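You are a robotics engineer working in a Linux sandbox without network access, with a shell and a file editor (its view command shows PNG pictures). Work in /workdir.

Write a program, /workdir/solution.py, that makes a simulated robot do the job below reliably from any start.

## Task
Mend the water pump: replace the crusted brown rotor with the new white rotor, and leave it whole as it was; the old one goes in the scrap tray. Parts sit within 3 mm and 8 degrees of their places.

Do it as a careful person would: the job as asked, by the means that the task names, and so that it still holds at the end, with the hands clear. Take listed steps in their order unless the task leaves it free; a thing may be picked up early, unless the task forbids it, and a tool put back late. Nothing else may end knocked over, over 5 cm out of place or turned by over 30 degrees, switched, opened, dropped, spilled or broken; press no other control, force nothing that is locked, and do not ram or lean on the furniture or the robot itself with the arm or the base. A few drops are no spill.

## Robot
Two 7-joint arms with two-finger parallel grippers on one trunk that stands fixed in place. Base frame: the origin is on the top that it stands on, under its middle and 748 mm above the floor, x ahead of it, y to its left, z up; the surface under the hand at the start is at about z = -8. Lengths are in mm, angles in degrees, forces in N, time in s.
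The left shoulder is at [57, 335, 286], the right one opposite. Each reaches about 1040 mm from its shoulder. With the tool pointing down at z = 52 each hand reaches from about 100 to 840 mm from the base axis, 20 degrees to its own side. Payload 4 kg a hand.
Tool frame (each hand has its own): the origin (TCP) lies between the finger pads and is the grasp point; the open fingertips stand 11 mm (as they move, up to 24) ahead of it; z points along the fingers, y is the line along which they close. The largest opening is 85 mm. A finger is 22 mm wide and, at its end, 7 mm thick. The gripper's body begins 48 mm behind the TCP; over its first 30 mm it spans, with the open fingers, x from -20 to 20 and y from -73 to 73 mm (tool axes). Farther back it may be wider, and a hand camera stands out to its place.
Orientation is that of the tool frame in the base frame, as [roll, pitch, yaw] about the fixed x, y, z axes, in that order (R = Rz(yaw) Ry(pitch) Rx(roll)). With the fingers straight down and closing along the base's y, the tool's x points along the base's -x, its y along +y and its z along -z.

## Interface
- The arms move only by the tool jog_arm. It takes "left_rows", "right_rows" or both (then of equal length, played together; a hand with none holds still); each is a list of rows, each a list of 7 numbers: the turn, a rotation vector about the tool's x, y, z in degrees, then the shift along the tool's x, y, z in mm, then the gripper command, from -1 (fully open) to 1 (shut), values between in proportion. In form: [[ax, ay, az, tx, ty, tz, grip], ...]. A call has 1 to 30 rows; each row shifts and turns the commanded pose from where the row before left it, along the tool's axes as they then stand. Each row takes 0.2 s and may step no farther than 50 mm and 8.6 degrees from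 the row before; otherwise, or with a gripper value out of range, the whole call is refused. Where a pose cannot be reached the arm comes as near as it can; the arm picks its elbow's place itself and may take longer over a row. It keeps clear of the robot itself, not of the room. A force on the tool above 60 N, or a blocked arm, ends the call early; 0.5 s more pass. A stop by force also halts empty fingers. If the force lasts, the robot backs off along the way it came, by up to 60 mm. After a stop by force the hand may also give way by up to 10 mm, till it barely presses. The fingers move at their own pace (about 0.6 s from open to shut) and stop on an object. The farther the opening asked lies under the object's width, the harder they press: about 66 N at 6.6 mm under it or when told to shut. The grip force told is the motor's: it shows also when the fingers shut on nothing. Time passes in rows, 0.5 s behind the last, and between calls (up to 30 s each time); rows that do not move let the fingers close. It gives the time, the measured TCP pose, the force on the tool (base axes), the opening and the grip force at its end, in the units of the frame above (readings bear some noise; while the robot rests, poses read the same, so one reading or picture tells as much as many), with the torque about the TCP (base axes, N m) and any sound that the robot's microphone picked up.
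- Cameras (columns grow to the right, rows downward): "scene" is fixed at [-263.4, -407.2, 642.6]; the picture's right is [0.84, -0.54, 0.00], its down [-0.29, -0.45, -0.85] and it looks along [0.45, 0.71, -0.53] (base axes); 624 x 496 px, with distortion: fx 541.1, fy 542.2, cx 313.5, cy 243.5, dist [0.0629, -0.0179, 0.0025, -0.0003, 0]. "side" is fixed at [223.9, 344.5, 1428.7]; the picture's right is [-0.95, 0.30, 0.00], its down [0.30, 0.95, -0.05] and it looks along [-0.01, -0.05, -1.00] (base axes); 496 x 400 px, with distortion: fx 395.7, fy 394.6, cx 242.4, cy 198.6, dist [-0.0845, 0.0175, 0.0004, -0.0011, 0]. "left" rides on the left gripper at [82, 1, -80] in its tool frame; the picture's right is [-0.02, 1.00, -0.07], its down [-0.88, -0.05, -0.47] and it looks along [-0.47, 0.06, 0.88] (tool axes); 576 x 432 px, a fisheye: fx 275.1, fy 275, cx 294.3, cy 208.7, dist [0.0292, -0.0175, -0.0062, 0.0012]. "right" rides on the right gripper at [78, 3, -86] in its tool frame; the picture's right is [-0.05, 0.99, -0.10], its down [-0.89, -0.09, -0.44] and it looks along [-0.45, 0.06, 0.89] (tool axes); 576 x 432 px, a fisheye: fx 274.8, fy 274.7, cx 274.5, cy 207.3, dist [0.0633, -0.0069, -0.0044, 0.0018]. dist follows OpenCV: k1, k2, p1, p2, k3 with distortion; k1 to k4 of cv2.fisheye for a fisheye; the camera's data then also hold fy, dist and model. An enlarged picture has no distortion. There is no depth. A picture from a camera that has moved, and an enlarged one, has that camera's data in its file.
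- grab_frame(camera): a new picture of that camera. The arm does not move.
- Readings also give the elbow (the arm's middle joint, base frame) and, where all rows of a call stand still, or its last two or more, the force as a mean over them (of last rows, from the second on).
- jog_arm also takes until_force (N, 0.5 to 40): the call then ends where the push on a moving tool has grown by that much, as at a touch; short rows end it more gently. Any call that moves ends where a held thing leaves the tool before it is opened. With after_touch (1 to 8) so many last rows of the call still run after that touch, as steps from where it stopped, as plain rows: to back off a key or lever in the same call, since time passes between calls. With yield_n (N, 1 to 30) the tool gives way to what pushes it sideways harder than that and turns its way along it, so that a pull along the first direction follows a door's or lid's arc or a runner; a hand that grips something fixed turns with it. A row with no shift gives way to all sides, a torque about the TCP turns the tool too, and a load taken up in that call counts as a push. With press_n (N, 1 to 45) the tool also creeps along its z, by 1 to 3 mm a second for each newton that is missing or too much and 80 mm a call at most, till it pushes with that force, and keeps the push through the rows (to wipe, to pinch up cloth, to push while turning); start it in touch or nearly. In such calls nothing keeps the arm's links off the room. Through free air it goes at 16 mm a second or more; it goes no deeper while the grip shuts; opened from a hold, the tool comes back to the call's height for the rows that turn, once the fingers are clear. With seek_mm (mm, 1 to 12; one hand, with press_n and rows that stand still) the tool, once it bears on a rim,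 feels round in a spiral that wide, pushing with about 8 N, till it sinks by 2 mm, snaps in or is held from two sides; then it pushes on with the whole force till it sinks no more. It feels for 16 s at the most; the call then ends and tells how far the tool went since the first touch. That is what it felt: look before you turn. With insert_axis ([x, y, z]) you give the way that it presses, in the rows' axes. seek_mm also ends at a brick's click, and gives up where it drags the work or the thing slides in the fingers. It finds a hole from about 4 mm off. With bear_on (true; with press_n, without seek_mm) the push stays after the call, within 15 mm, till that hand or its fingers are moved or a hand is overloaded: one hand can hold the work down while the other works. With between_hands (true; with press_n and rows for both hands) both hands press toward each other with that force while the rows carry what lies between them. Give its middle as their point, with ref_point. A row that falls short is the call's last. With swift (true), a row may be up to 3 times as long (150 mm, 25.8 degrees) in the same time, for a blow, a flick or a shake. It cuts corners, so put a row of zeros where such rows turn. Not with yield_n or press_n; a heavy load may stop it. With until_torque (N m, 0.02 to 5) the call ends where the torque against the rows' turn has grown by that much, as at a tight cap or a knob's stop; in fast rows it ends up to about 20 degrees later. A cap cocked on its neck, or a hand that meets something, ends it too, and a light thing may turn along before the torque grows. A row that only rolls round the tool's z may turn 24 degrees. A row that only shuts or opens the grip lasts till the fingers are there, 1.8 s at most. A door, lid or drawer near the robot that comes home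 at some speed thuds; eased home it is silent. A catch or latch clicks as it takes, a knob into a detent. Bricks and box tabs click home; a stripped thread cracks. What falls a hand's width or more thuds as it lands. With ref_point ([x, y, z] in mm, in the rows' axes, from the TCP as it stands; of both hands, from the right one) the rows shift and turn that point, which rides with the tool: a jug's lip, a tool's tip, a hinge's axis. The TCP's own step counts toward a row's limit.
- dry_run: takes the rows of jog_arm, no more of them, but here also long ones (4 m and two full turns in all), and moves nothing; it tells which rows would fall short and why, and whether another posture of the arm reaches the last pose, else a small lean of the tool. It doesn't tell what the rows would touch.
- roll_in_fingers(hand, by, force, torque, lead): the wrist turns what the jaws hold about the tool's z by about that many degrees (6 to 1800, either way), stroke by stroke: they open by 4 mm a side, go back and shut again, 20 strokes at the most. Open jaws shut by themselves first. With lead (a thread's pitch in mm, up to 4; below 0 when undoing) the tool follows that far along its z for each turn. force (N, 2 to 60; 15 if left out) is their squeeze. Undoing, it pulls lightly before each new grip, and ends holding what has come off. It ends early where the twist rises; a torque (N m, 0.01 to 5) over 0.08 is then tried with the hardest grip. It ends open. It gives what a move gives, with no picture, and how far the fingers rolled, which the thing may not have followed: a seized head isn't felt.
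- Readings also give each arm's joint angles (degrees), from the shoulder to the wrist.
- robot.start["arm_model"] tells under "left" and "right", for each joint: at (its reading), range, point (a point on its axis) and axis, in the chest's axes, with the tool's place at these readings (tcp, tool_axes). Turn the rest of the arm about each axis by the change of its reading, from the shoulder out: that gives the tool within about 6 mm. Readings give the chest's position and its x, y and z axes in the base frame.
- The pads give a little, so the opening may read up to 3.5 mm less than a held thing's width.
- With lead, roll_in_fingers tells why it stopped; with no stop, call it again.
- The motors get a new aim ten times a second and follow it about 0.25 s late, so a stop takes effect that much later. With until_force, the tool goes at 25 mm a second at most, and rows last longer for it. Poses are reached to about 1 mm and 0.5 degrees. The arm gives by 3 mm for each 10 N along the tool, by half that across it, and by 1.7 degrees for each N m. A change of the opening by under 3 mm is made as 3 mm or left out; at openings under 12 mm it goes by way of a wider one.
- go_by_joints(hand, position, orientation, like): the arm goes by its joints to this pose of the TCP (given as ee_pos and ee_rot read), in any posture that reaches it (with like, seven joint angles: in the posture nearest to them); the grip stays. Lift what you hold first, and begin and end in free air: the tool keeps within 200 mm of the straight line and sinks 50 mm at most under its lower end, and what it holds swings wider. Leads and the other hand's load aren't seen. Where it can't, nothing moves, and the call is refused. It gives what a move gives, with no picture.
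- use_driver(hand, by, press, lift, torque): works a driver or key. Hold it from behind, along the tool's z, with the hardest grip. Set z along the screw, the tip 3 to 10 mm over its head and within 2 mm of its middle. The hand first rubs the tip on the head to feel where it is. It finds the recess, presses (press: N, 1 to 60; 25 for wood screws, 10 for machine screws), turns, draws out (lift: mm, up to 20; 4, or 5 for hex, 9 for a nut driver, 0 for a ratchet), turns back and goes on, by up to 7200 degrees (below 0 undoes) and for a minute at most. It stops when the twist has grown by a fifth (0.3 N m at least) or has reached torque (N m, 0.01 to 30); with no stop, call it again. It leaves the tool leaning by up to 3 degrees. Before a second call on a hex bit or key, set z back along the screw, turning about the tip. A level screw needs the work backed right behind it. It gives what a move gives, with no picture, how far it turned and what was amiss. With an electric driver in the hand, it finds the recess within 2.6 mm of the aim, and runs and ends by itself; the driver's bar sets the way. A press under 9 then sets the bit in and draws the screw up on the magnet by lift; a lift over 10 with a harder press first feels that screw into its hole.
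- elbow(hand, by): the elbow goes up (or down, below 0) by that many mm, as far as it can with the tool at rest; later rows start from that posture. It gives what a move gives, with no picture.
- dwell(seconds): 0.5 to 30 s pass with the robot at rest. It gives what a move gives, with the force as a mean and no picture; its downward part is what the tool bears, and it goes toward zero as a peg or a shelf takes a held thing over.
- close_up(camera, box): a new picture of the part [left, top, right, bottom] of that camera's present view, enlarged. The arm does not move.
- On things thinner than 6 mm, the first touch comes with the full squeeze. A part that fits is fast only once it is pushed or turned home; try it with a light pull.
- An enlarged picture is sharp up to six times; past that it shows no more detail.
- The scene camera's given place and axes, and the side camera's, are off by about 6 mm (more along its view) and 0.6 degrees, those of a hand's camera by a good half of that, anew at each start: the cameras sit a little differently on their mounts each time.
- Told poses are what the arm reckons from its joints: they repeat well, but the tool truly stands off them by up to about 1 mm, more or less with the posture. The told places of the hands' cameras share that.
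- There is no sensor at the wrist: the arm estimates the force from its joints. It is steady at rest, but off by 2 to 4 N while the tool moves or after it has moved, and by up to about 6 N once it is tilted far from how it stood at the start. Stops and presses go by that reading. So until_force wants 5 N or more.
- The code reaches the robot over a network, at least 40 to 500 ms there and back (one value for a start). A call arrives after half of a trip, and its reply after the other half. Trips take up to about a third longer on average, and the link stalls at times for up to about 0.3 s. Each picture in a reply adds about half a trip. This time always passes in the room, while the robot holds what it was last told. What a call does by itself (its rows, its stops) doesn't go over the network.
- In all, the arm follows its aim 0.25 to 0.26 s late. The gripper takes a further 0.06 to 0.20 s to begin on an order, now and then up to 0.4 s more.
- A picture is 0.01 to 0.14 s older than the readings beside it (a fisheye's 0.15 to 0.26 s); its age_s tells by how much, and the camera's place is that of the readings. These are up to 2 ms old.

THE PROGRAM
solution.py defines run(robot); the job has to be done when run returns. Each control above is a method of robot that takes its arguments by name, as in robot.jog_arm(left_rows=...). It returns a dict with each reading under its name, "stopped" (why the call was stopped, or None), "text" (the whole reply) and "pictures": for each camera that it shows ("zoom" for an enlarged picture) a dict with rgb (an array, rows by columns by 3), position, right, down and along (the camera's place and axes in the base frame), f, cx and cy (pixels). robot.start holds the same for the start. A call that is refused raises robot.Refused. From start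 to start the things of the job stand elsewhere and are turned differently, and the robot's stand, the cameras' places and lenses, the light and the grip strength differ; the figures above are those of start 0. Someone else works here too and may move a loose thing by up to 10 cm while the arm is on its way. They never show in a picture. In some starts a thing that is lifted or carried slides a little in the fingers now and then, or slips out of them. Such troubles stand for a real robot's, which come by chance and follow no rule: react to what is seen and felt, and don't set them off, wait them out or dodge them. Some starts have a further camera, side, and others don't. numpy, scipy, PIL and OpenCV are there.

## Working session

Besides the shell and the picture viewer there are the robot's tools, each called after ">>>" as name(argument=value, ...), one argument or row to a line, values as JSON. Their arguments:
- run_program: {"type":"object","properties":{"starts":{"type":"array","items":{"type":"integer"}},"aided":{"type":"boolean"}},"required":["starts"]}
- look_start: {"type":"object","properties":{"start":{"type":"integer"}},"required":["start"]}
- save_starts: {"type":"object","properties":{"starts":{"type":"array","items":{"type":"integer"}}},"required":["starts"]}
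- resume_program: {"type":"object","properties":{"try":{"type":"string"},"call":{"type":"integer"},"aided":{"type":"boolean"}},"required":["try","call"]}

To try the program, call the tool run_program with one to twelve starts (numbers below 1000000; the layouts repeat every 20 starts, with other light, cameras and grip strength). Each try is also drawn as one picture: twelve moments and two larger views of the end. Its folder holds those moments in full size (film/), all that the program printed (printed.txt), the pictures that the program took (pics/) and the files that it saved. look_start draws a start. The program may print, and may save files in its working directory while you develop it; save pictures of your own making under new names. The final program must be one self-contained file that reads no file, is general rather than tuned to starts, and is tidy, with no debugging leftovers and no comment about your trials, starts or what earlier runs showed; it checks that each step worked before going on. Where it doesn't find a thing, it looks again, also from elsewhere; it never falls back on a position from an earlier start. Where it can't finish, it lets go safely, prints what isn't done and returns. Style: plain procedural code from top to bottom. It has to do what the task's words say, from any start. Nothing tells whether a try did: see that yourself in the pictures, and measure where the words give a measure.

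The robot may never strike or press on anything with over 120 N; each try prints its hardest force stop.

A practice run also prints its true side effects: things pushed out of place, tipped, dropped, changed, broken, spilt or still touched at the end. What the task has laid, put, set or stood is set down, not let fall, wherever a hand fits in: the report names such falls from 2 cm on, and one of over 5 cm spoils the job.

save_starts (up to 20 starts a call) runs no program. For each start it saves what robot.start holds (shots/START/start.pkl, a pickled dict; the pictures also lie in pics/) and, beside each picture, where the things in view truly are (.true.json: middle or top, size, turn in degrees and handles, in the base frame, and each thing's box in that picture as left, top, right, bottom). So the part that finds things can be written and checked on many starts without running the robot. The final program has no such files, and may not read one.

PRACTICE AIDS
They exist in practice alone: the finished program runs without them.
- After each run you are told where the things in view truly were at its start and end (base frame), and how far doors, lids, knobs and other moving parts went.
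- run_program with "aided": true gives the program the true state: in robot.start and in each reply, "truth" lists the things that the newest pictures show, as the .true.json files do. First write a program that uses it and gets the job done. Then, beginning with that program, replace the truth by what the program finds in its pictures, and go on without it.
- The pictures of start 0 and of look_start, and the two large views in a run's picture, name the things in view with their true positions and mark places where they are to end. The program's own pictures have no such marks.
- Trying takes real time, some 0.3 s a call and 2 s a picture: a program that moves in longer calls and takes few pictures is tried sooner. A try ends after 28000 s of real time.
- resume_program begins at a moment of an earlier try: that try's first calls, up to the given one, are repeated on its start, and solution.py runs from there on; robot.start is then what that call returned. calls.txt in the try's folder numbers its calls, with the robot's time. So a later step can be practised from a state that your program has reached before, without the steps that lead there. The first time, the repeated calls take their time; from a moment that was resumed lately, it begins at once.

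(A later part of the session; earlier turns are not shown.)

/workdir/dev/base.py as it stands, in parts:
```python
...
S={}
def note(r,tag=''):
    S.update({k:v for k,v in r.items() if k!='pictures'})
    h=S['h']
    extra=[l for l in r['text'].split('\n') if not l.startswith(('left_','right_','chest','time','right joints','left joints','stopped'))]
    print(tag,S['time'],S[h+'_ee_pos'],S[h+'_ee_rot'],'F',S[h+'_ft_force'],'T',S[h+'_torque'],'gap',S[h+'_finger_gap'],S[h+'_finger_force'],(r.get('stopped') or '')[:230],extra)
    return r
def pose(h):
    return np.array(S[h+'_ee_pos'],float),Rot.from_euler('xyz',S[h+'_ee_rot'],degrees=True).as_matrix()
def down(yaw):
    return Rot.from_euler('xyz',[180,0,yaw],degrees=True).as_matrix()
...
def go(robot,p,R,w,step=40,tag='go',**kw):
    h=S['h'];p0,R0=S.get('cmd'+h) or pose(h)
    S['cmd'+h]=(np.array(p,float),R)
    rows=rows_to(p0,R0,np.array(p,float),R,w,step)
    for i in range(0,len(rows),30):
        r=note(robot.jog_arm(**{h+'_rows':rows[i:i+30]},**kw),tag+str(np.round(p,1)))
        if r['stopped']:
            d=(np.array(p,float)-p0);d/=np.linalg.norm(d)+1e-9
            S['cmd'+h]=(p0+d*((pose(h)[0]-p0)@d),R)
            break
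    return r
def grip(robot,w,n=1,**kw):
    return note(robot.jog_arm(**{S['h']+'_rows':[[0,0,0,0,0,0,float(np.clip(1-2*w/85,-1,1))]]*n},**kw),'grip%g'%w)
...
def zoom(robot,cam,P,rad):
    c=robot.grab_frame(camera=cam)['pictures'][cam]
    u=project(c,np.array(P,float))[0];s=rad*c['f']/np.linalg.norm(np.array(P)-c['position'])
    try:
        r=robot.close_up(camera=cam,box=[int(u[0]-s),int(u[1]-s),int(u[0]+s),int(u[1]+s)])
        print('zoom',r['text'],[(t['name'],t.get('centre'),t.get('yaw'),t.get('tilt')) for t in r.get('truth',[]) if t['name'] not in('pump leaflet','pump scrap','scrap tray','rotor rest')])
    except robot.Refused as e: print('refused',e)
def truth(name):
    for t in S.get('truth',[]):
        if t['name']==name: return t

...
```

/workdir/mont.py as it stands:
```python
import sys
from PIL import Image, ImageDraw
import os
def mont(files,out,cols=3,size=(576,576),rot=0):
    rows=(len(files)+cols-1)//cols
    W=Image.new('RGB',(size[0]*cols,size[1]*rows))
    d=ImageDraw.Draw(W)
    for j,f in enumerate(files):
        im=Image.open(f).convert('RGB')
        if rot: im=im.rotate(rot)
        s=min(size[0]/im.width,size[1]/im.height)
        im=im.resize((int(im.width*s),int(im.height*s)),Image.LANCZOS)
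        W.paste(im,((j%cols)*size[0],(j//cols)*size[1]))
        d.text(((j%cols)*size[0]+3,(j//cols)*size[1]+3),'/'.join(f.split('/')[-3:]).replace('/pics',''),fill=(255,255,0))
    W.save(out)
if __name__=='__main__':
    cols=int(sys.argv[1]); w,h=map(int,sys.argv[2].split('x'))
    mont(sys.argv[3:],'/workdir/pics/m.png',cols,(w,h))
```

```bash
cd /workdir; d=$(ls -d runs/*start3 | tail -1); cut -c1-400 $d/printed.txt | sed -e 's/ T \[[^]]*\]//' -e 's/the force on the tool changed by as much as was asked; the commanded pose now lies on the row.s line, as far along as the tool got/UF/' | head -82; python3 mont.py 4 460x460 $(ls $d/pics/*zoom*.png | head -12)
```

```text
 0.0 [376.0, 10.0, 377.2] [180.0, 0.0, 180.0] F [0.0, 0.0, 0.0] gap 85.2 0.0  []
go[211.  98. 193.] 2.3 [211.1, 97.9, 192.7] [180.0, 0.0, 180.0] F [0.9, -1.4, -0.5] gap 85.2 0.1  []
dwell 3.5 [210.4, 98.4, 192.8] [180.0, 0.0, 180.0] F [1.2, -1.4, -0.4] gap 85.2 0.1  []
dwell 4.7 [210.5, 98.4, 192.8] [180.0, 0.0, 180.0] F [1.2, -1.5, -0.3] gap 85.2 0.1  []
dwell 5.9 [210.5, 98.4, 192.8] [180.0, 0.0, 180.0] F [1.2, -1.4, -0.5] gap 85.2 0.0  []
grip85 7.2 [210.4, 98.5, 192.8] [180.0, 0.0, 180.0] F [1.3, -1.2, -0.4] gap 85.2 0.1  []
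go[211.  98. 193.] 10.4 [210.4, 98.5, 192.8] [-179.7, 0.0, 89.8] F [0.0, 0.3, 0.1] gap 85.2 0.1  []
grip85 11.7 [210.5, 98.5, 193.1] [-179.7, -0.1, 89.9] F [-0.2, 0.6, -0.1] gap 85.2 0.1  []
zoom 2.72 times; it has an f, cx and cy of its own [('new white rotor', [247.0, 204.0, 17.0], 140.0, 0), ('filter ring', [211.0, 98.0, 101.0], -97.0, 0), ('chamber cover', [211.0, 98.0, 89.0], -97.0, 0), ('strainer', [211.0, 98.0, 91.0], -97.0, 0)]
zoom 3.14 times; it has an f, cx and cy of its own [('new white rotor', [247.0, 204.0, 17.0], 140.0, 0), ('filter ring', [211.0, 98.0, 101.0], -97.0, 0), ('chamber cover', [211.0, 98.0, 89.0], -97.0, 0), ('strainer', [211.0, 98.0, 91.0], -97.0, 0)]
go[211.  98. 193.] 16.1 [210.9, 97.7, 193.1] [-180.0, 0.0, 180.0] F [1.2, -0.1, -0.7] gap 70.0 0.1  []
go[211.  98. 105.] 17.8 [211.0, 98.3, 104.5] [180.0, 0.0, 179.8] F [0.4, -0.1, -0.1] gap 70.0 0.1  []
grip70 19.1 [211.1, 98.2, 105.3] [180.0, 0.0, 179.8] F [0.4, 0.0, 0.1] gap 70.0 0.0  []
grip40 20.4 [210.9, 97.4, 105.3] [-179.9, 0.0, 179.8] F [0.3, -2.3, 0.7] gap 51.7 73.2  []
go[211.  98. 118.] 22.1 [210.4, 98.7, 115.6] [179.8, -0.1, 179.9] F [1.7, 1.1, -8.6] gap 51.7 72.5  ['heard: pop']
go[211.  98. 173.] 23.4 [210.2, 98.0, 173.2] [-180.0, 0.0, 179.8] F [0.9, 0.0, -0.2] gap 51.7 72.8  []
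go[290. -60. 173.] 25.1 [289.5, -59.4, 173.1] [179.9, 0.0, 179.8] F [-0.7, 0.4, -0.6] gap 51.7 73.2  []
go[290. -60.  41.] 26.6 [290.1, -59.8, 40.6] [179.9, 0.0, 179.8] F [1.0, -0.4, -0.3] gap 51.7 72.2  []
go[290. -60.  23.] 28.8 [289.3, -59.5, 31.5] [-180.0, 0.0, 179.8] F [2.0, -1.0, 0.3] gap 51.7 72.6 stopped in row 7 (right hand): UF []
grip70 30.1 [289.3, -59.5, 31.4] [-180.0, 0.0, 179.8] F [2.0, -0.8, 0.0] gap 70.4 0.1  []
go[290. -60. 173.] 31.7 [290.1, -59.5, 173.8] [179.9, 0.1, 179.8] F [1.4, -0.3, -1.4] gap 70.4 0.1  []
go[211.  98. 173.] 33.4 [210.5, 98.6, 172.9] [-179.8, 0.0, 179.8] F [1.0, -0.4, -0.8] gap 70.4 0.1  []
go[211.  98.  97.] 34.9 [210.7, 97.7, 96.8] [-179.9, 0.0, 179.8] F [0.8, -0.8, -0.2] gap 60.4 0.1  []
grip60 36.2 [210.8, 97.9, 97.6] [180.0, 0.0, 179.8] F [1.1, -0.8, -0.4] gap 60.4 0.0  []
grip30 37.5 [210.7, 97.6, 97.7] [-179.9, 0.0, 179.8] F [0.8, -1.8, 0.3] gap 44.0 73.6  []
go[211.  98. 110.] 39.4 [210.8, 99.3, 110.4] [180.0, 0.0, 179.8] F [0.6, 0.1, -2.0] gap 44.0 72.7  ['heard: pop']
go[211.  98. 143.] 40.6 [210.4, 98.1, 143.4] [180.0, 0.0, 179.8] F [1.1, -0.4, -1.3] gap 44.0 72.4  []
go[210. -50. 143.] 42.2 [209.7, -50.2, 142.7] [-179.9, 0.0, 179.8] F [1.7, -0.4, 1.0] gap 44.0 72.9  []
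go[210. -50.  28.] 43.5 [209.8, -48.4, 34.7] [-179.1, 0.2, 179.7] F [-0.4, -1.2, 19.2] gap 44.0 72.5  []
go[210. -50.  13.] 44.9 [209.9, -48.7, 35.1] [-179.5, 0.2, 179.8] F [0.4, 0.8, 4.4] gap 44.0 73.0 stopped in row 3 (right hand): UF []
grip55 46.8 [210.0, -48.7, 35.1] [-179.5, 0.1, 179.8] F [1.1, 0.1, -0.5] gap 54.7 0.1  []
go[210. -50. 143.] 48.2 [209.5, -50.0, 142.4] [179.8, 0.0, 179.9] F [1.1, -0.3, -0.8] gap 54.7 0.1  []
zoom 5.38 times; it has an f, cx and cy of its own [('new white rotor', [247.0, 204.0, 17.0], 140.0, 0), ('filter ring', [212.0, -52.0, 23.0], -102.0, 0), ('chamber cover', [211.0, -51.0, 11.0], -101.0, 0), ('strainer', [289.0, -59.0, 17.0], -97.0, 0), ('crusted brown rotor', [211.0, 98.0, 67.0], -97.0, 0)]
go[211.  98. 143.] 50.5 [210.8, 99.0, 141.6] [-179.9, -0.2, -157.0] F [0.0, -0.6, -1.1] gap 44.9 0.1  []
zoom 5.41 times; it has an f, cx and cy of its own [('new white rotor', [247.0, 204.0, 17.0], 140.0, 0), ('filter ring', [212.0, -52.0, 23.0], -102.0, 0), ('chamber cover', [211.0, -51.0, 11.0], -101.0, 0), ('strainer', [289.0, -59.0, 17.0], -97.0, 0), ('crusted brown rotor', [211.0, 98.0, 67.0], -97.0, 0)]
go[211.  98. 103.] 52.1 [211.6, 98.7, 102.4] [-180.0, -0.2, -157.1] F [1.3, -1.1, 0.0] gap 44.9 0.1  []
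go[211.  98.  93.] 54.8 [211.0, 98.3, 92.0] [-180.0, -0.2, -157.1] F [0.5, -0.7, 0.4] gap 44.9 0.0  []
go[211.   98.   94.5] 55.7 [211.3, 98.2, 93.8] [-180.0, -0.1, -157.1] F [0.7, -0.5, -0.1] gap 44.9 0.1  []
grip10 57.1 [211.5, 97.8, 93.8] [-179.9, -0.1, -157.2] F [0.4, 0.9, 0.8] gap 37.6 72.9  []
zoom 3.92 times; it has an f, cx and cy of its own [('new white rotor', [247.0, 204.0, 17.0], 140.0, 0), ('filter ring', [212.0, -52.0, 23.0], -102.0, 0), ('chamber cover', [211.0, -51.0, 11.0], -101.0, 0), ('strainer', [289.0, -59.0, 17.0], -97.0, 0), ('crusted brown rotor', [211.0, 98.0, 67.0], -97.0, 0)]
go[211.   98.   96.5] 58.7 [211.4, 97.9, 93.9] [-179.7, -0.1, -157.2] F [3.4, -3.9, -4.6] gap 37.6 72.5  []
go[211.   98.   98.5] 59.6 [211.3, 97.8, 94.3] [-179.7, -0.1, -157.2] F [3.6, -1.3, -11.7] gap 37.6 72.6  []
go[211.   98.  100.5] 60.5 [211.0, 98.0, 94.8] [-179.7, -0.1, -157.2] F [3.3, 0.5, -9.6] gap 37.6 73.5  []
go[211.   98.  102.5] 61.4 [210.9, 98.0, 95.1] [-179.7, -0.1, -157.2] F [4.1, 0.2, -18.3] gap 37.6 73.0  []
go[211.   98.  104.5] 62.3 [211.0, 98.1, 95.1] [-179.7, -0.2, -157.3] F [2.6, 2.5, -19.7] gap 37.6 72.9  []
go[211.   98.  106.5] 63.2 [210.9, 98.1, 95.4] [-179.6, -0.3, -157.3] F [3.1, 1.9, -20.0] gap 37.6 73.3  []
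go[211.  98. 153.] 65.0 [211.0, 97.9, 95.8] [-179.3, -1.3, -157.4] F [2.0, -4.0, -3.0] gap 37.6 73.3 stopped in row 5 (right hand): the force on the tool passed its limit at 61 N (the readings are from after the stop); the commanded pose is now the measured one ['stops so far: 1, the hardest at 61 N']
refused 455 is not a number from 0 to 432
zoom 9.04 times; it has an f, cx and cy of its own [('new white rotor', [247.0, 204.0, 17.0], 140.0, 0), ('filter ring', [212.0, -52.0, 23.0], -102.0, 0), ('chamber cover', [211.0, -51.0, 11.0], -101.0, 0), ('strainer', [289.0, -59.0, 17.0], -97.0, 0), ('crusted brown rotor', [211.0, 98.0, 67.0], -97.0, 0)]
go[ 220. -134.  153.] 67.6 [221.6, 62.2, 124.9] [173.1, 4.0, -157.1] F [2.0, -1.1, -0.9] gap 9.5 0.1 stopped in row 4 (right hand): the arm was blocked; the commanded pose is now the measured one ['stops so far: 2, the hardest at 61 N']
go[ 220. -134.   68.] 69.3 [230.4, -122.3, 59.7] [172.5, 4.2, -157.0] F [1.1, -1.3, -1.4] gap 9.5 0.1  ['stops so far: 2, the hardest at 61 N']
go[ 220. -134.   43.] 72.7 [231.1, -118.1, 35.4] [172.7, 4.1, -157.0] F [1.0, -0.5, 1.1] gap 9.5 0.0  ['stops so far: 2, the hardest at 61 N']
grip45 74.0 [231.1, -118.1, 35.4] [172.7, 4.1, -157.0] F [1.0, -0.7, 1.1] gap 45.6 0.1  ['stops so far: 2, the hardest at 61 N']
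go[ 220. -134.  153.] 75.3 [229.2, -134.3, 144.0] [172.8, 4.2, -156.9] F [0.1, -0.5, -0.9] gap 45.6 0.0  ['stops so far: 2, the hardest at 61 N']
go[286.  98. 153.] 77.5 [292.7, 96.4, 178.9] [171.6, 1.2, -179.5] F [0.9, -0.8, -0.2] gap 45.6 0.0  ['stops so far: 2, the hardest at 61 N']
zoom 4.32 times; it has an f, cx and cy of its own [('new white rotor', [247.0, 204.0, 17.0], 140.0, 0), ('filter ring', [212.0, -52.0, 23.0], -102.0, 0), ('chamber cover', [211.0, -51.0, 11.0], -101.0, 0), ('strainer', [289.0, -59.0, 17.0], -97.0, 0), ('crusted brown rotor', [211.0, 97.0, 67.0], -93.0, 0)]
go[247. 204. 153.] 80.3 [253.9, 199.4, 194.3] [171.7, -0.3, 170.2] F [0.3, -1.1, -0.3] gap 45.6 0.1  ['stops so far: 2, the hardest at 61 N']
go[247. 204.  93.] 82.1 [254.7, 209.0, 134.9] [171.7, -0.3, 170.2] F [-0.1, -0.5, -0.9] gap 45.6 0.0  ['stops so far: 2, the hardest at 61 N']
zoom 5.59 times; it has an f, cx and cy of its own [('new white rotor', [247.0, 204.0, 17.0], 140.0, 0), ('filter ring', [212.0, -52.0, 23.0], -102.0, 0), ('chamber cover', [211.0, -51.0, 11.0], -101.0, 0), ('strainer', [289.0, -59.0, 17.0], -97.0, 0), ('crusted brown rotor', [211.0, 97.0, 67.0], -93.0, 0)]
go[247.  204.   44.5] 84.1 [254.8, 216.1, 86.5] [171.7, -0.3, 170.2] F [0.8, -0.6, -1.0] gap 45.6 0.1  ['stops so far: 2, the hardest at 61 N']
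grip10 85.4 [255.0, 215.9, 86.5] [171.7, -0.3, 170.2] F [0.8, -0.7, -1.1] gap 9.2 0.1  ['stops so far: 2, the hardest at 61 N']
go[247. 204. 153.] 87.3 [253.4, 199.9, 194.8] [171.6, -0.3, 170.2] F [1.4, -2.0, -0.8] gap 9.2 0.0  ['stops so far: 2, the hardest at 61 N']
go[211.  98. 153.] 88.7 [218.2, 94.4, 178.2] [171.6, -0.3, 170.2] F [0.6, 0.4, -1.2] gap 9.2 0.1  ['stops so far: 2, the hardest at 61 N']
zoom 3.42 times; it has an f, cx and cy of its own [('new white rotor', [247.0, 204.0, 17.0], 140.0, 0), ('filter ring', [212.0, -52.0, 23.0], -102.0, 0), ('chamber cover', [211.0, -51.0, 11.0], -101.0, 0), ('strainer', [289.0, -59.0, 17.0], -97.0, 0), ('crusted brown rotor', [211.0, 97.0, 67.0], -93.0, 0)]
go[211.  98. 138.] 90.3 [218.3, 97.8, 163.0] [171.7, -0.4, 170.2] F [0.7, -0.3, -0.8] gap 9.2 0.0  ['stops so far: 2, the hardest at 61 N']
go[211.   98.   89.5] 96.2 [219.4, 103.9, 116.3] [171.7, -0.3, 170.2] F [-0.1, -0.6, 1.2] gap 9.2 0.1  ['stops so far: 2, the hardest at 61 N']
press 97.9 [220.2, 107.2, 116.1] [171.5, -0.5, 170.2] F [-2.1, -6.2, 24.9] gap 9.2 1.7  ['stops so far: 2, the hardest at 61 N']
zoom 4.43 times; it has an f, cx and cy of its own [('new white rotor', [247.0, 204.0, 17.0], 140.0, 0), ('filter ring', [212.0, -52.0, 23.0], -102.0, 0), ('chamber cover', [211.0, -51.0, 11.0], -101.0, 0), ('strainer', [289.0, -59.0, 17.0], -97.0, 0), ('crusted brown rotor', [211.0, 99.0, 67.0], -93.0, 4)]
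grip45 100.3 [220.2, 107.3, 115.8] [171.6, -0.5, 170.2] F [0.5, -0.3, 0.1] gap 45.2 0.0  ['stops so far: 2, the hardest at 61 N']
go[211.  98. 143.] 101.2 [219.4, 101.9, 129.7] [171.5, -0.5, 170.3] F [0.7, 0.3, -0.7] gap 45.2 0.1  ['stops so far: 2, the hardest at 61 N']
go[210. -50. 143.] 102.8 [219.1, -45.1, 108.0] [171.4, 1.0, -179.8] F [0.8, -0.8, -1.5] gap 55.3 0.1  ['stops so far: 2, the hardest at 61 N']
go[210. -50.  19.] 105.3 [223.1, -27.1, 20.3] [172.0, 1.3, -179.8] F [1.4, -1.6, 5.0] gap 66.0 56.2 stopped in row 7 (right hand): the force on the tool passed its limit at 71 N (the readings are from after the stop); the commanded pose is now the measured one ['stops so far: 3, the hardest at 71 N']
grip55 106.4 [223.1, -27.2, 21.4] [171.9, 1.3, -179.8] F [1.0, -1.3, 3.8] gap 65.6 56.9  ['stops so far: 3, the hardest at 71 N']
grip30 107.3 [223.1, -27.1, 21.4] [171.9, 1.3, -179.8] F [1.0, -1.2, 3.7] gap 65.6 56.8  ['stops so far: 3, the hardest at 71 N']
go[210. -50. 133.] 108.4 [221.3, -38.6, 94.5] [171.9, 1.4, -179.8] F [0.7, -0.2, -0.9] gap 31.3 0.3 stopped in row 3 (right hand): the held thing left the tool; the commanded pose is now the measured one ['stops so far: 3, the hardest at 71 N']
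go[211.  98. 133.] 110.1 [219.5, 102.7, 153.6] [172.0, 1.4, -179.8] F [1.6, -0.8, -1.3] gap 30.4 0.1  ['stops so far: 3, the hardest at 71 N']
go[211.  98.  91.] 115.0 [221.3, 107.6, 112.9] [172.1, 1.4, -179.8] F [0.5, -3.2, 1.4] gap 30.8 0.9  ['stops so far: 3, the hardest at 71 N']
press 116.7 [222.2, 108.7, 111.5] [173.0, 1.6, -179.7] F [-1.4, -14.9, 38.8] gap 31.6 7.7  ['stops so far: 3, the hardest at 71 N']
grip60 119.0 [222.9, 108.5, 112.4] [173.5, 1.6, -179.5] F [-0.2, -1.2, -1.0] gap 60.4 0.0  ['stops so far: 3, the hardest at 71 N']
go[211.  98. 173.] 120.7 [220.1, 101.9, 154.0] [172.0, 1.4, 179.9] F [0.7, -1.0, -2.0] gap 70.4 0.0  ['stops so far: 3, the hardest at 71 N']
zoom 3.72 times; it has an f, cx and cy of its own [('new white rotor', [247.0, 204.0, 17.0], 140.0, 0), ('filter ring', [211.0, -36.0, 23.0], -119.0, 0), ('chamber cover', [211.0, -35.0, 11.0], -103.0, 0), ('strainer', [289.0, -59.0, 17.0], -97.0, 0), ('crusted brown rotor', [210.0, 99.0, 67.0], -93.0, 0)]
go[290. -60. 173.] 123.3 [299.8, -53.9, 134.2] [171.9, 1.4, -180.0] F [0.6, -1.0, -0.2] gap 70.4 0.2  ['stops so far: 3, the hardest at 71 N']
```

View /workdir/pics/m.png

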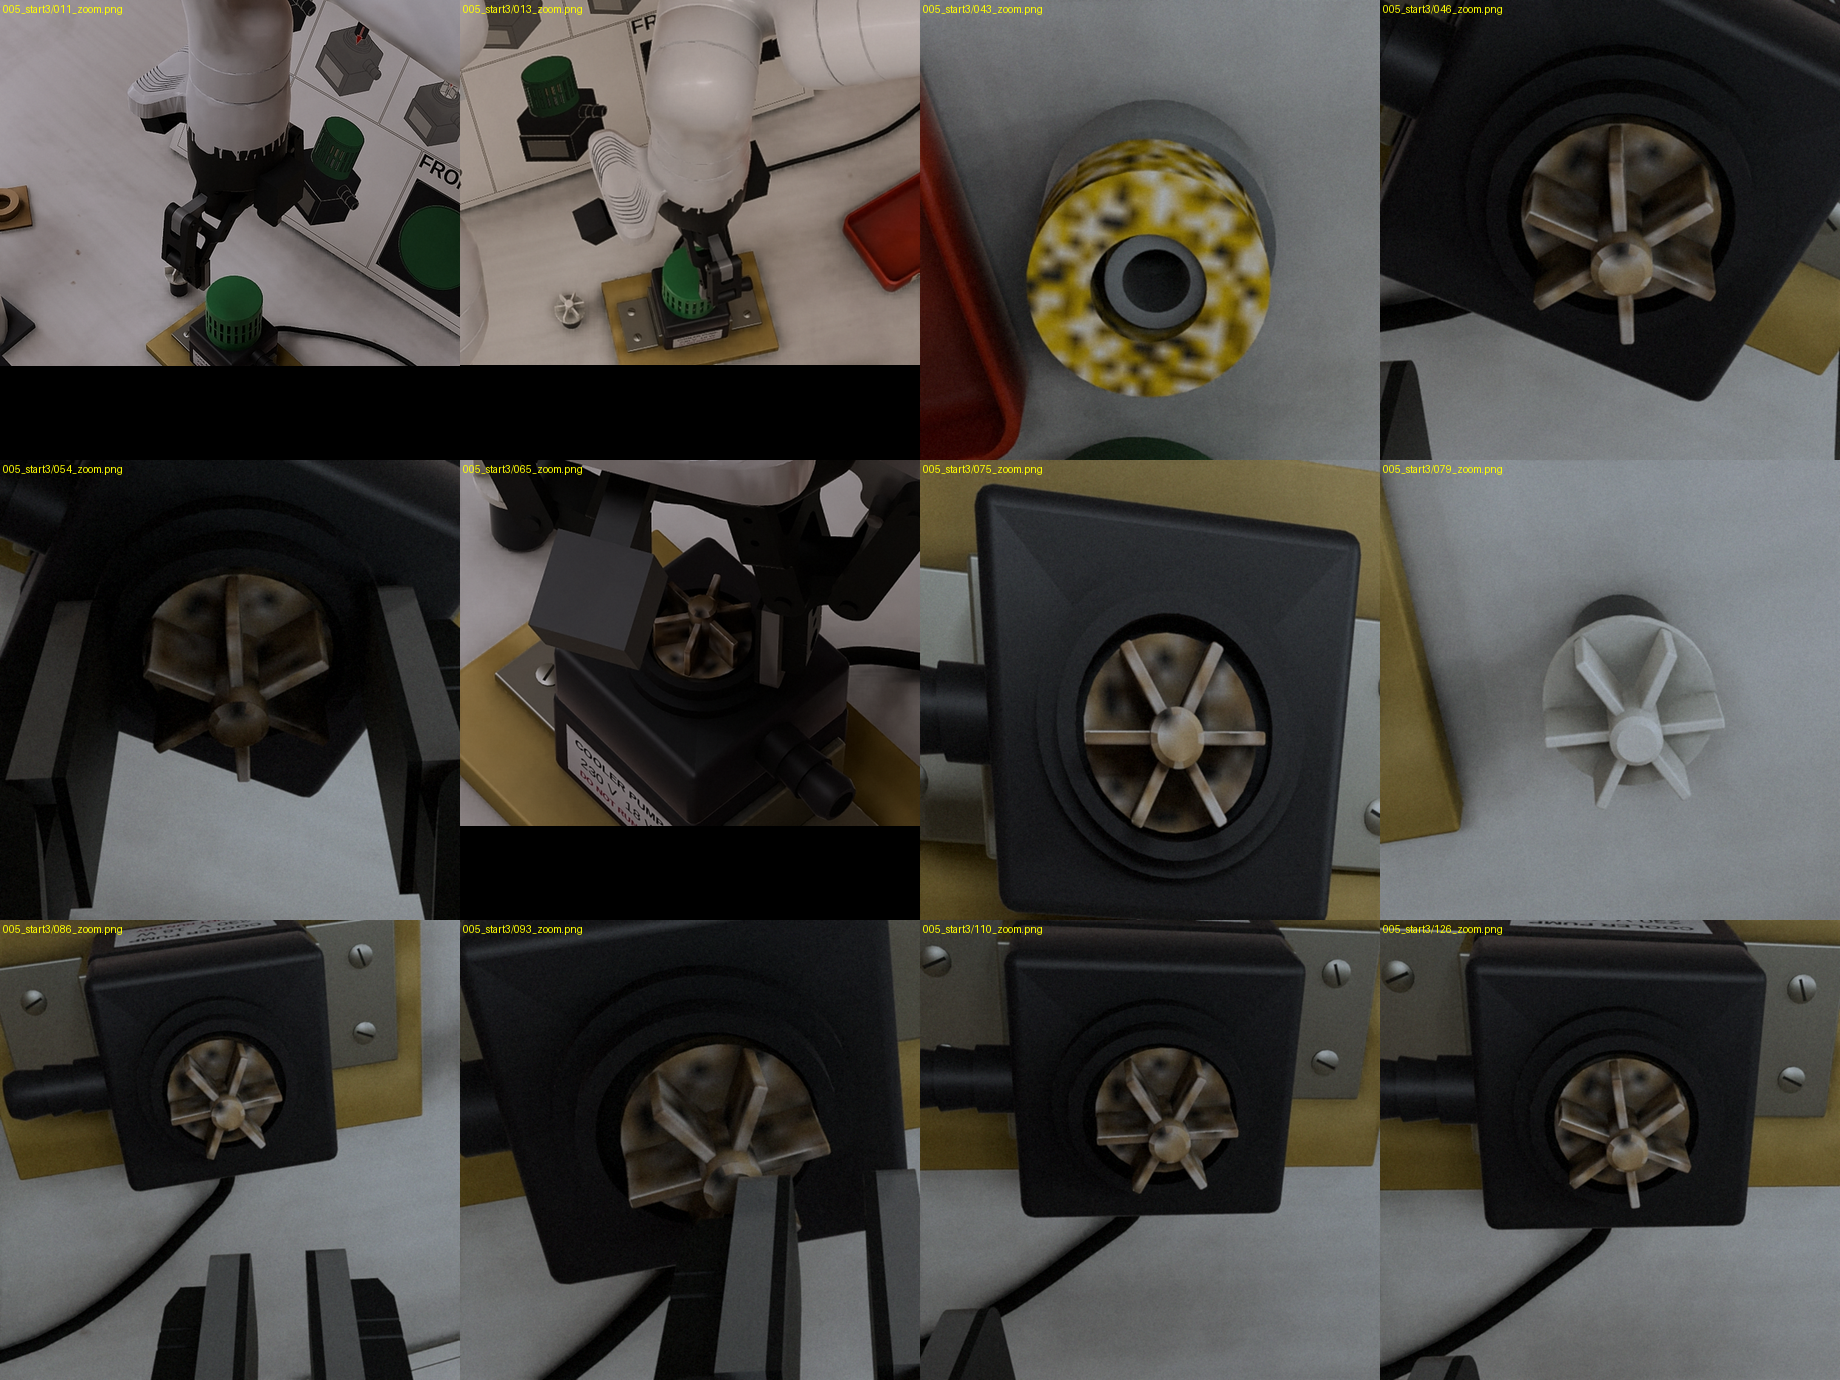

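```bash
cd /workdir && python3 - <<'EOF'
s=open('dev/base.py').read()
s=s.replace("""            S['cmd'+h]=(p0+d*((pose(h)[0]-p0)@d),R)
""","""            S['cmd'+h]=(p0+d*((pose(h)[0]-p0)@d),R) if "row's line" in r['stopped'] else pose(h)
""")
s=s.replace("""    print(tag,S['time'],""","""    extra=[e for e in extra if not e.startswith('stops so')]
    if extra or r.get('stopped') or not tag.startswith('go'): print(tag,S['time'],""")
s=s.replace("'T',S[h+'_torque'],","").replace("(r.get('stopped') or '')[:230]","(r.get('stopped') or '').replace(\"the force on the tool changed by as much as was asked; the commanded pose now lies on the row's line, as far along as the tool got\",'UF')[:230]")
s=s.replace("box=[int(u[0]-s),int(u[1]-s),int(u[0]+s),int(u[1]+s)]","box=[max(0,int(u[0]-s)),max(0,int(u[1]-s)),min(c['rgb'].shape[1],int(u[0]+s)),min(c['rgb'].shape[0],int(u[1]+s))]")
s=s.replace("""        print('zoom',r['text'],[(t['name'],""","""        import pickle; S['nz']=S.get('nz',0)+1; pickle.dump((r['pictures']['zoom'],r.get('truth'),dict(S)),open('z%02d.pkl'%S['nz'],'wb'))
        print('zoom',S['nz'],[(t['name'][:5],""")
open('dev/base.py','w').write(s)
EOF
cat dev/base.py > solution.py; cat >> solution.py <<'EOF'
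def run(robot):
    S['h']='right'; note(robot.start)
    c=np.array(truth('strainer')['centre']); T=c[2]-98
    n=truth('new white rotor'); tray=truth('scrap tray')['centre']
    P=lambda z,xy=c:[xy[0],xy[1],T+z]
    R=down(180)
    def press(w,f=40,nr=5,**kw):
        r=note(robot.jog_arm(right_rows=[[0,0,0,0,0,0,1-2*w/85]]*nr,press_n=f,**kw),'press')
        grip(robot,w,3)
        S['cmdright']=pose('right')
    def off(z,w,wo,a,zl,R=R):
        go(robot,P(170),R,wo); go(robot,P(z),R,wo,20); grip(robot,w)
        go(robot,P(z+20),R,w,3); go(robot,P(170),R,w,20); go(robot,P(170,a),R,w); go(robot,P(zl+10,a),R,w)
        go(robot,P(zl-8,a),R,w,2,until_force=6); zl=S['right_ee_pos'][2]-T; grip(robot,wo)
        go(robot,P(100,a),R,wo); zoom(robot,'right',P(20,a),40)
        go(robot,P(170,a),R,wo)
        return zl
    def on(z,w,wo,a,zl,start,R=R,f=40):
        go(robot,P(170,a),R,wo); go(robot,P(zl,a),R,wo,20); grip(robot,w)
        go(robot,P(170,a),R,w,20); zoom(robot,'right',P(150,a),40); go(robot,P(170),R,w); go(robot,P(start),R,w)
        go(robot,P(z-5),R,w,2,until_force=6); press(w,f); grip(robot,wo); go(robot,P(170),R,wo); zoom(robot,'right',P(95),40)
    go(robot,P(200),R,85)
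    zoom(robot,'right',P(105),45)
    for w in (0,30):
        go(robot,P(155),R,w); grip(robot,w); go(robot,P(135),R,w,1,until_force=6); go(robot,P(160),R,w)
    a,b,d=[340,-130],[300,-30],[140,190]
    za=off(112,40,66,a,38); zb=off(125,30,56,b,26); zd=off(105,30,58,[330,-220],27)
    d=[330,-220]
    go(robot,P(200,[200,-40]),down(-10),44)
    for q,z in ((a,24),(b,9),(d,18),(c,85),(n['centre'],24)):
        zoom(robot,'scene',P(z,q),45); zoom(robot,'side',P(z,q),45)
    go(robot,P(120,[200,-40]),down(50),44)
    zoom(robot,'scene',P(200,[200,-40]),150); zoom(robot,'side',P(200,[200,-40]),150)
    go(robot,P(170,[200,-40]),down(140),44)
    zoom(robot,'scene',P(250,[200,-40]),150); zoom(robot,'side',P(250,[200,-40]),150)
    Ro=down(143)
    go(robot,P(170),Ro,32);go(robot,P(115),Ro,32); go(robot,P(100),Ro,32,1,until_force=6)
    z=S['right_ee_pos'][2]-T+2.5
    off(z,10,40,tray,z-50+4,Ro)
    go(robot,P(160),R,60); zoom(robot,'right',P(80),30); go(robot,P(140,c+[75,0,0]),R,60); zoom(robot,'right',P(80),30)
    on(z,10,40,n['centre'],z-50,145,down(170),25)
    on(105,30,58,d,zd,130); on(125,30,56,b,zb,145); on(112,40,66,a,za,160)
EOF
```

```text
(no output)
```

>>> run_program(
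  starts=[3],
  aided=true,
)

```text
start 3: the program ran to its end; ended at 204 s after 163 calls; force stops 0; side effects: none; picture: runs/006_start3/film.png
truly, at the start (base frame, mm): new white rotor middle [247.0, 204.0, 17.0], turned 140.0 degrees; filter ring middle [211.0, 98.0, 101.0], turned -97.0 degrees; chamber cover middle [211.0, 98.0, 89.0], turned -97.0 degrees; strainer middle [211.0, 98.0, 91.0], turned -97.0 degrees; pump scrap top [220.0, -134.0, -3.0], turned -78.0 degrees; pump leaflet middle [494.0, 125.0, 137.0], turned -90.0 degrees; rotor rest middle [197.0, 427.0, 1.0], turned -126.0 degrees; scrap tray middle [220.0, -134.0, 6.0], turned -78.0 degrees
truly, at the end (base frame, mm): new white rotor middle [247.0, 204.0, 17.0], turned 140.0 degrees; filter ring middle [283.0, 112.0, 2.0], turned -140.0 degrees; chamber cover middle [202.0, 99.0, 91.0], turned -82.0 degrees; strainer middle [324.0, 111.0, 26.0], turned -43.0 degrees; crusted brown rotor middle [210.0, 98.0, 67.0], turned -97.0 degrees; pump scrap top [220.0, -134.0, -3.0], turned -78.0 degrees; scrap tray middle [220.0, -134.0, 6.0], turned -78.0 degrees; pump leaflet middle [494.0, 125.0, 137.0], turned -90.0 degrees; rotor rest middle [197.0, 427.0, 1.0], turned -126.0 degrees
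, 179.8] F [1.1, -0.4, -0.6] gap 44.0 73.0 stopped in row 10 (right hand): UF []
press 158.4 [210.1, 98.0, 99.9] [-180.0, -0.1, 179.8] F [-2.2, -9.4, 36.8] gap 42.8 72.7  []
grip30 159.8 [210.2, 98.0, 99.6] [-180.0, 0.0, 179.8] F [-2.1, -9.3, 36.0] gap 42.8 72.8  []
grip58 161.4 [210.1, 97.9, 99.4] [180.0, 0.1, 179.8] F [0.5, -0.6, -1.0] gap 57.6 0.0  []
zoom 25 [('new w', [247.0, 204.0, 17.0], 140.0, 0), ('filte', [301.0, -29.0, 2.0], -97.0, 0), ('chamb', [203.0, 98.0, 91.0], -77.0, 14), ('strai', [346.0, -129.0, 21.0], -96.0, 9), ('crust', [210.0, 98.0, 67.0], -97.0, 1)]
grip30 169.1 [301.7, -28.6, 15.3] [-180.0, 0.1, -179.6] F [-0.4, -4.3, 32.0] gap 41.7 67.0  []
zoom 26 [('new w', [247.0, 204.0, 17.0], 140.0, 0), ('filte', [300.0, -31.0, 132.0], -97.0, 0), ('chamb', [203.0, 98.0, 91.0], -77.0, 14), ('strai', [346.0, -129.0, 21.0], -96.0, 9), ('crust', [210.0, 98.0, 67.0], -97.0, 1)]
go[211.  98. 113.] 176.6 [212.8, 97.1, 128.1] [-179.9, 0.0, -179.7] F [0.9, -0.3, 0.2] gap 40.5 61.6 stopped in row 3 (right hand): UF []
press 178.3 [212.5, 98.6, 124.3] [179.4, 0.1, -179.7] F [-0.1, -6.7, 36.0] gap 40.5 61.6  []
grip30 179.6 [212.7, 98.6, 124.2] [179.5, 0.1, -179.6] F [0.2, -6.2, 35.4] gap 40.5 61.5  []
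grip56 181.7 [212.7, 98.9, 124.3] [179.5, 0.1, -179.6] F [1.0, -1.0, -0.8] gap 56.4 0.0  []
zoom 27 [('new w', [247.0, 204.0, 17.0], 140.0, 0), ('filte', [288.0, 112.0, 2.0], -141.0, 0), ('chamb', [202.0, 99.0, 91.0], -82.0, 16), ('strai', [346.0, -129.0, 21.0], -96.0, 9), ('crust', [210.0, 98.0, 67.0], -97.0, 2)]
grip40 189.7 [337.5, -133.3, 20.5] [-179.3, 0.1, 179.6] F [1.0, -0.4, 0.1] gap 50.3 64.7  []
zoom 28 [('new w', [247.0, 204.0, 17.0], 140.0, 0), ('filte', [288.0, 112.0, 2.0], -141.0, 0), ('chamb', [202.0, 99.0, 91.0], -82.0, 16), ('strai', [346.0, -132.0, 147.0], -104.0, 9), ('crust', [210.0, 98.0, 67.0], -97.0, 2)]
go[211.  98. 100.] 197.7 [209.8, 97.4, 126.5] [-179.5, -0.1, 179.6] F [0.2, 0.5, 0.2] gap 50.3 64.3 stopped in row 7 (right hand): UF []
press 199.4 [207.9, 99.0, 113.2] [179.5, -0.3, 179.9] F [-3.2, -1.7, 27.8] gap 50.0 64.2  []
grip40 200.7 [208.0, 99.4, 113.0] [179.8, -0.3, 179.8] F [-2.9, -0.6, 27.2] gap 50.0 64.3  []
grip66 202.4 [208.2, 99.3, 112.9] [179.8, -0.2, 179.8] F [0.7, -0.1, -0.6] gap 66.0 0.0  []
zoom 29 [('new w', [247.0, 204.0, 17.0], 140.0, 0), ('filte', [283.0, 112.0, 2.0], -140.0, 0), ('chamb', [202.0, 99.0, 91.0], -82.0, 14), ('strai', [324.0, 111.0, 26.0], -43.0, 148), ('crust', [210.0, 98.0, 67.0], -97.0, 1)]
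```

```bash
cd /workdir; d=$(ls -d runs/*start3 | tail -1); grep -v '^zoom' $d/printed.txt | cut -c1-300 | head -36; python3 mont.py 6 310x290 $(ls $d/pics/*zoom*.png)
```

```text
 0.0 [376.0, 10.0, 377.2] [180.0, 0.0, 180.0] F [0.0, 0.0, 0.0] gap 85.2 0.0  []
grip0 5.0 [210.8, 98.2, 148.0] [-179.9, 0.0, 180.0] F [0.7, -0.1, -0.7] gap 0.0 57.9  []
go[211.  98. 128.] 8.5 [211.0, 98.7, 138.9] [-179.9, 0.0, 180.0] F [0.8, -0.8, 0.3] gap 0.0 62.7 stopped in row 14 (right hand): UF []
grip30 11.7 [210.6, 97.9, 147.6] [-179.9, 0.0, 180.0] F [-0.9, 0.2, 0.5] gap 29.9 0.2  []
go[211.  98. 128.] 15.2 [211.0, 98.5, 138.6] [-179.9, 0.0, 180.0] F [-0.2, 0.3, 0.9] gap 29.9 0.0 stopped in row 14 (right hand): UF []
grip40 20.1 [210.7, 97.6, 104.8] [-179.8, 0.0, 180.0] F [0.0, -3.2, 0.6] gap 51.7 72.5  []
go[211.  98. 125.] 22.3 [210.8, 99.0, 124.6] [-179.9, 0.0, 180.0] F [0.4, -0.6, -1.7] gap 51.7 72.4  ['heard: pop']
go[ 340. -130.   23.] 29.1 [339.7, -129.4, 36.5] [-179.9, 0.0, 180.0] F [1.5, -1.0, 0.0] gap 51.7 73.3 stopped in row 5 (right hand): UF []
grip66 30.4 [339.7, -129.4, 36.5] [-179.9, 0.0, 180.0] F [1.7, -0.8, -0.1] gap 66.5 0.1  []
grip30 39.8 [210.6, 98.4, 118.3] [-179.9, 0.0, -180.0] F [0.8, -0.4, 0.5] gap 41.7 72.5  []
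go[300. -30.  11.] 48.5 [300.2, -29.4, 19.4] [-179.9, 0.0, -180.0] F [0.3, -1.1, 0.8] gap 41.7 72.1 stopped in row 8 (right hand): UF []
grip56 49.6 [300.2, -29.4, 19.3] [-179.9, 0.0, -180.0] F [0.3, -1.1, 0.3] gap 55.9 0.0  []
grip30 58.7 [211.6, 97.5, 98.6] [-179.8, 0.0, 180.0] F [2.7, -3.3, -0.4] gap 44.0 72.9  []
go[211.  98. 118.] 60.8 [211.0, 97.9, 118.8] [-179.9, 0.0, 180.0] F [1.4, -0.6, -1.9] gap 44.0 72.9  ['heard: pop']
go[ 330. -220.   12.] 68.9 [329.9, -219.0, 25.1] [-179.9, 0.0, 180.0] F [0.7, 0.2, -1.4] gap 44.0 72.3 stopped in row 5 (right hand): UF []
grip58 70.5 [329.7, -219.1, 25.0] [-179.9, 0.0, 180.0] F [0.4, 0.2, -1.3] gap 58.8 0.1  []
go[200. -40. 193.] 78.3 [216.0, -66.0, 189.5] [-179.9, -0.1, -34.8] F [1.5, -0.8, -0.4] gap 44.9 0.1  ['right hand out of reach, approached as far as the arm can: row 20 (row 20: joint 6, 7 at its end (1 is at the shoulder); short by 9.0 mm and 7.0 degrees)']
go[200. -40. 113.] 85.8 [215.4, -66.8, 188.2] [-179.9, -0.1, -34.8] F [1.6, -0.5, -0.1] gap 44.9 0.1  ['right hand out of reach, approached as far as the arm can: row 1 (row 1: joint 6, 7 at its end (1 is at the shoulder); short by 9.0 mm and 7.0 degrees)']
go[200. -40. 163.] 88.1 [214.7, -65.9, 188.3] [-179.9, -0.1, -34.3] F [1.4, -0.5, -0.8] gap 44.9 0.1  ['right hand out of reach, approached as far as the arm can: row 1 (row 1: joint 6, 7 at its end (1 is at the shoulder); short by 4.0 mm and 7.0 degrees)']
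grip10 99.6 [217.3, -204.7, 145.4] [-179.7, -0.3, -31.3] F [0.7, -0.7, -0.8] gap 9.2 0.0  []
go[ 220. -134.  163.] 104.7 [191.2, -33.2, 188.4] [-179.8, -0.3, -31.3] F [1.4, -1.2, -0.5] gap 9.2 0.2  ['right hand out of reach, approached as far as the arm can: row 5 (row 5: joint 6, 7 at its end (1 is at the shoulder); short by 20.0 mm and 0.0 degrees)']
grip40 109.8 [191.6, -32.7, 92.3] [-179.7, -0.3, -31.3] F [1.1, -0.5, -1.0] gap 40.5 0.0  []
go[211.  98. 153.] 113.9 [191.1, -43.3, 187.8] [-179.5, -0.3, -30.3] F [1.3, 0.0, -1.4] gap 60.4 0.0  ['right hand out of reach, approached as far as the arm can: row 1 (row 1: joint 6, 7 at its end (1 is at the shoulder); short by 29.0 mm and 5.0 degrees)']
grip10 121.5 [106.8, -116.1, 104.5] [-179.3, -0.1, -40.1] F [1.2, -0.7, -0.6] gap 10.4 0.0  []
press 131.0 [191.2, -42.3, 120.8] [-179.4, -0.1, -40.1] F [0.8, 0.9, 0.1] gap 10.4 0.0  []
grip10 132.3 [191.2, -42.3, 121.0] [-179.3, -0.1, -40.1] F [0.8, 0.9, -0.2] gap 10.4 0.1  []
grip40 133.6 [191.2, -42.3, 121.0] [-179.3, -0.1, -40.1] F [0.8, 0.9, 0.0] gap 40.5 0.0  []
grip30 145.4 [330.6, -221.2, 25.1] [-180.0, 0.1, 179.8] F [0.8, -0.3, 0.3] gap 44.0 72.8  []
go[211.  98.  93.] 156.7 [211.8, 97.0, 107.7] [-180.0, 0.1, 179.8] F [1.1, -0.4, -0.6] gap 44.0 73.0 stopped in row 10 (right hand): UF []
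press 158.4 [210.1, 98.0, 99.9] [-180.0, -0.1, 179.8] F [-2.2, -9.4, 36.8] gap 42.8 72.7  []
grip30 159.8 [210.2, 98.0, 99.6] [-180.0, 0.0, 179.8] F [-2.1, -9.3, 36.0] gap 42.8 72.8  []
grip58 161.4 [210.1, 97.9, 99.4] [180.0, 0.1, 179.8] F [0.5, -0.6, -1.0] gap 57.6 0.0  []
grip30 169.1 [301.7, -28.6, 15.3] [-180.0, 0.1, -179.6] F [-0.4, -4.3, 32.0] gap 41.7 67.0  []
go[211.  98. 113.] 176.6 [212.8, 97.1, 128.1] [-179.9, 0.0, -179.7] F [0.9, -0.3, 0.2] gap 40.5 61.6 stopped in row 3 (right hand): UF []
press 178.3 [212.5, 98.6, 124.3] [179.4, 0.1, -179.7] F [-0.1, -6.7, 36.0] gap 40.5 61.6  []
grip30 179.6 [212.7, 98.6, 124.2] [179.5, 0.1, -179.6] F [0.2, -6.2, 35.4] gap 40.5 61.5  []
```

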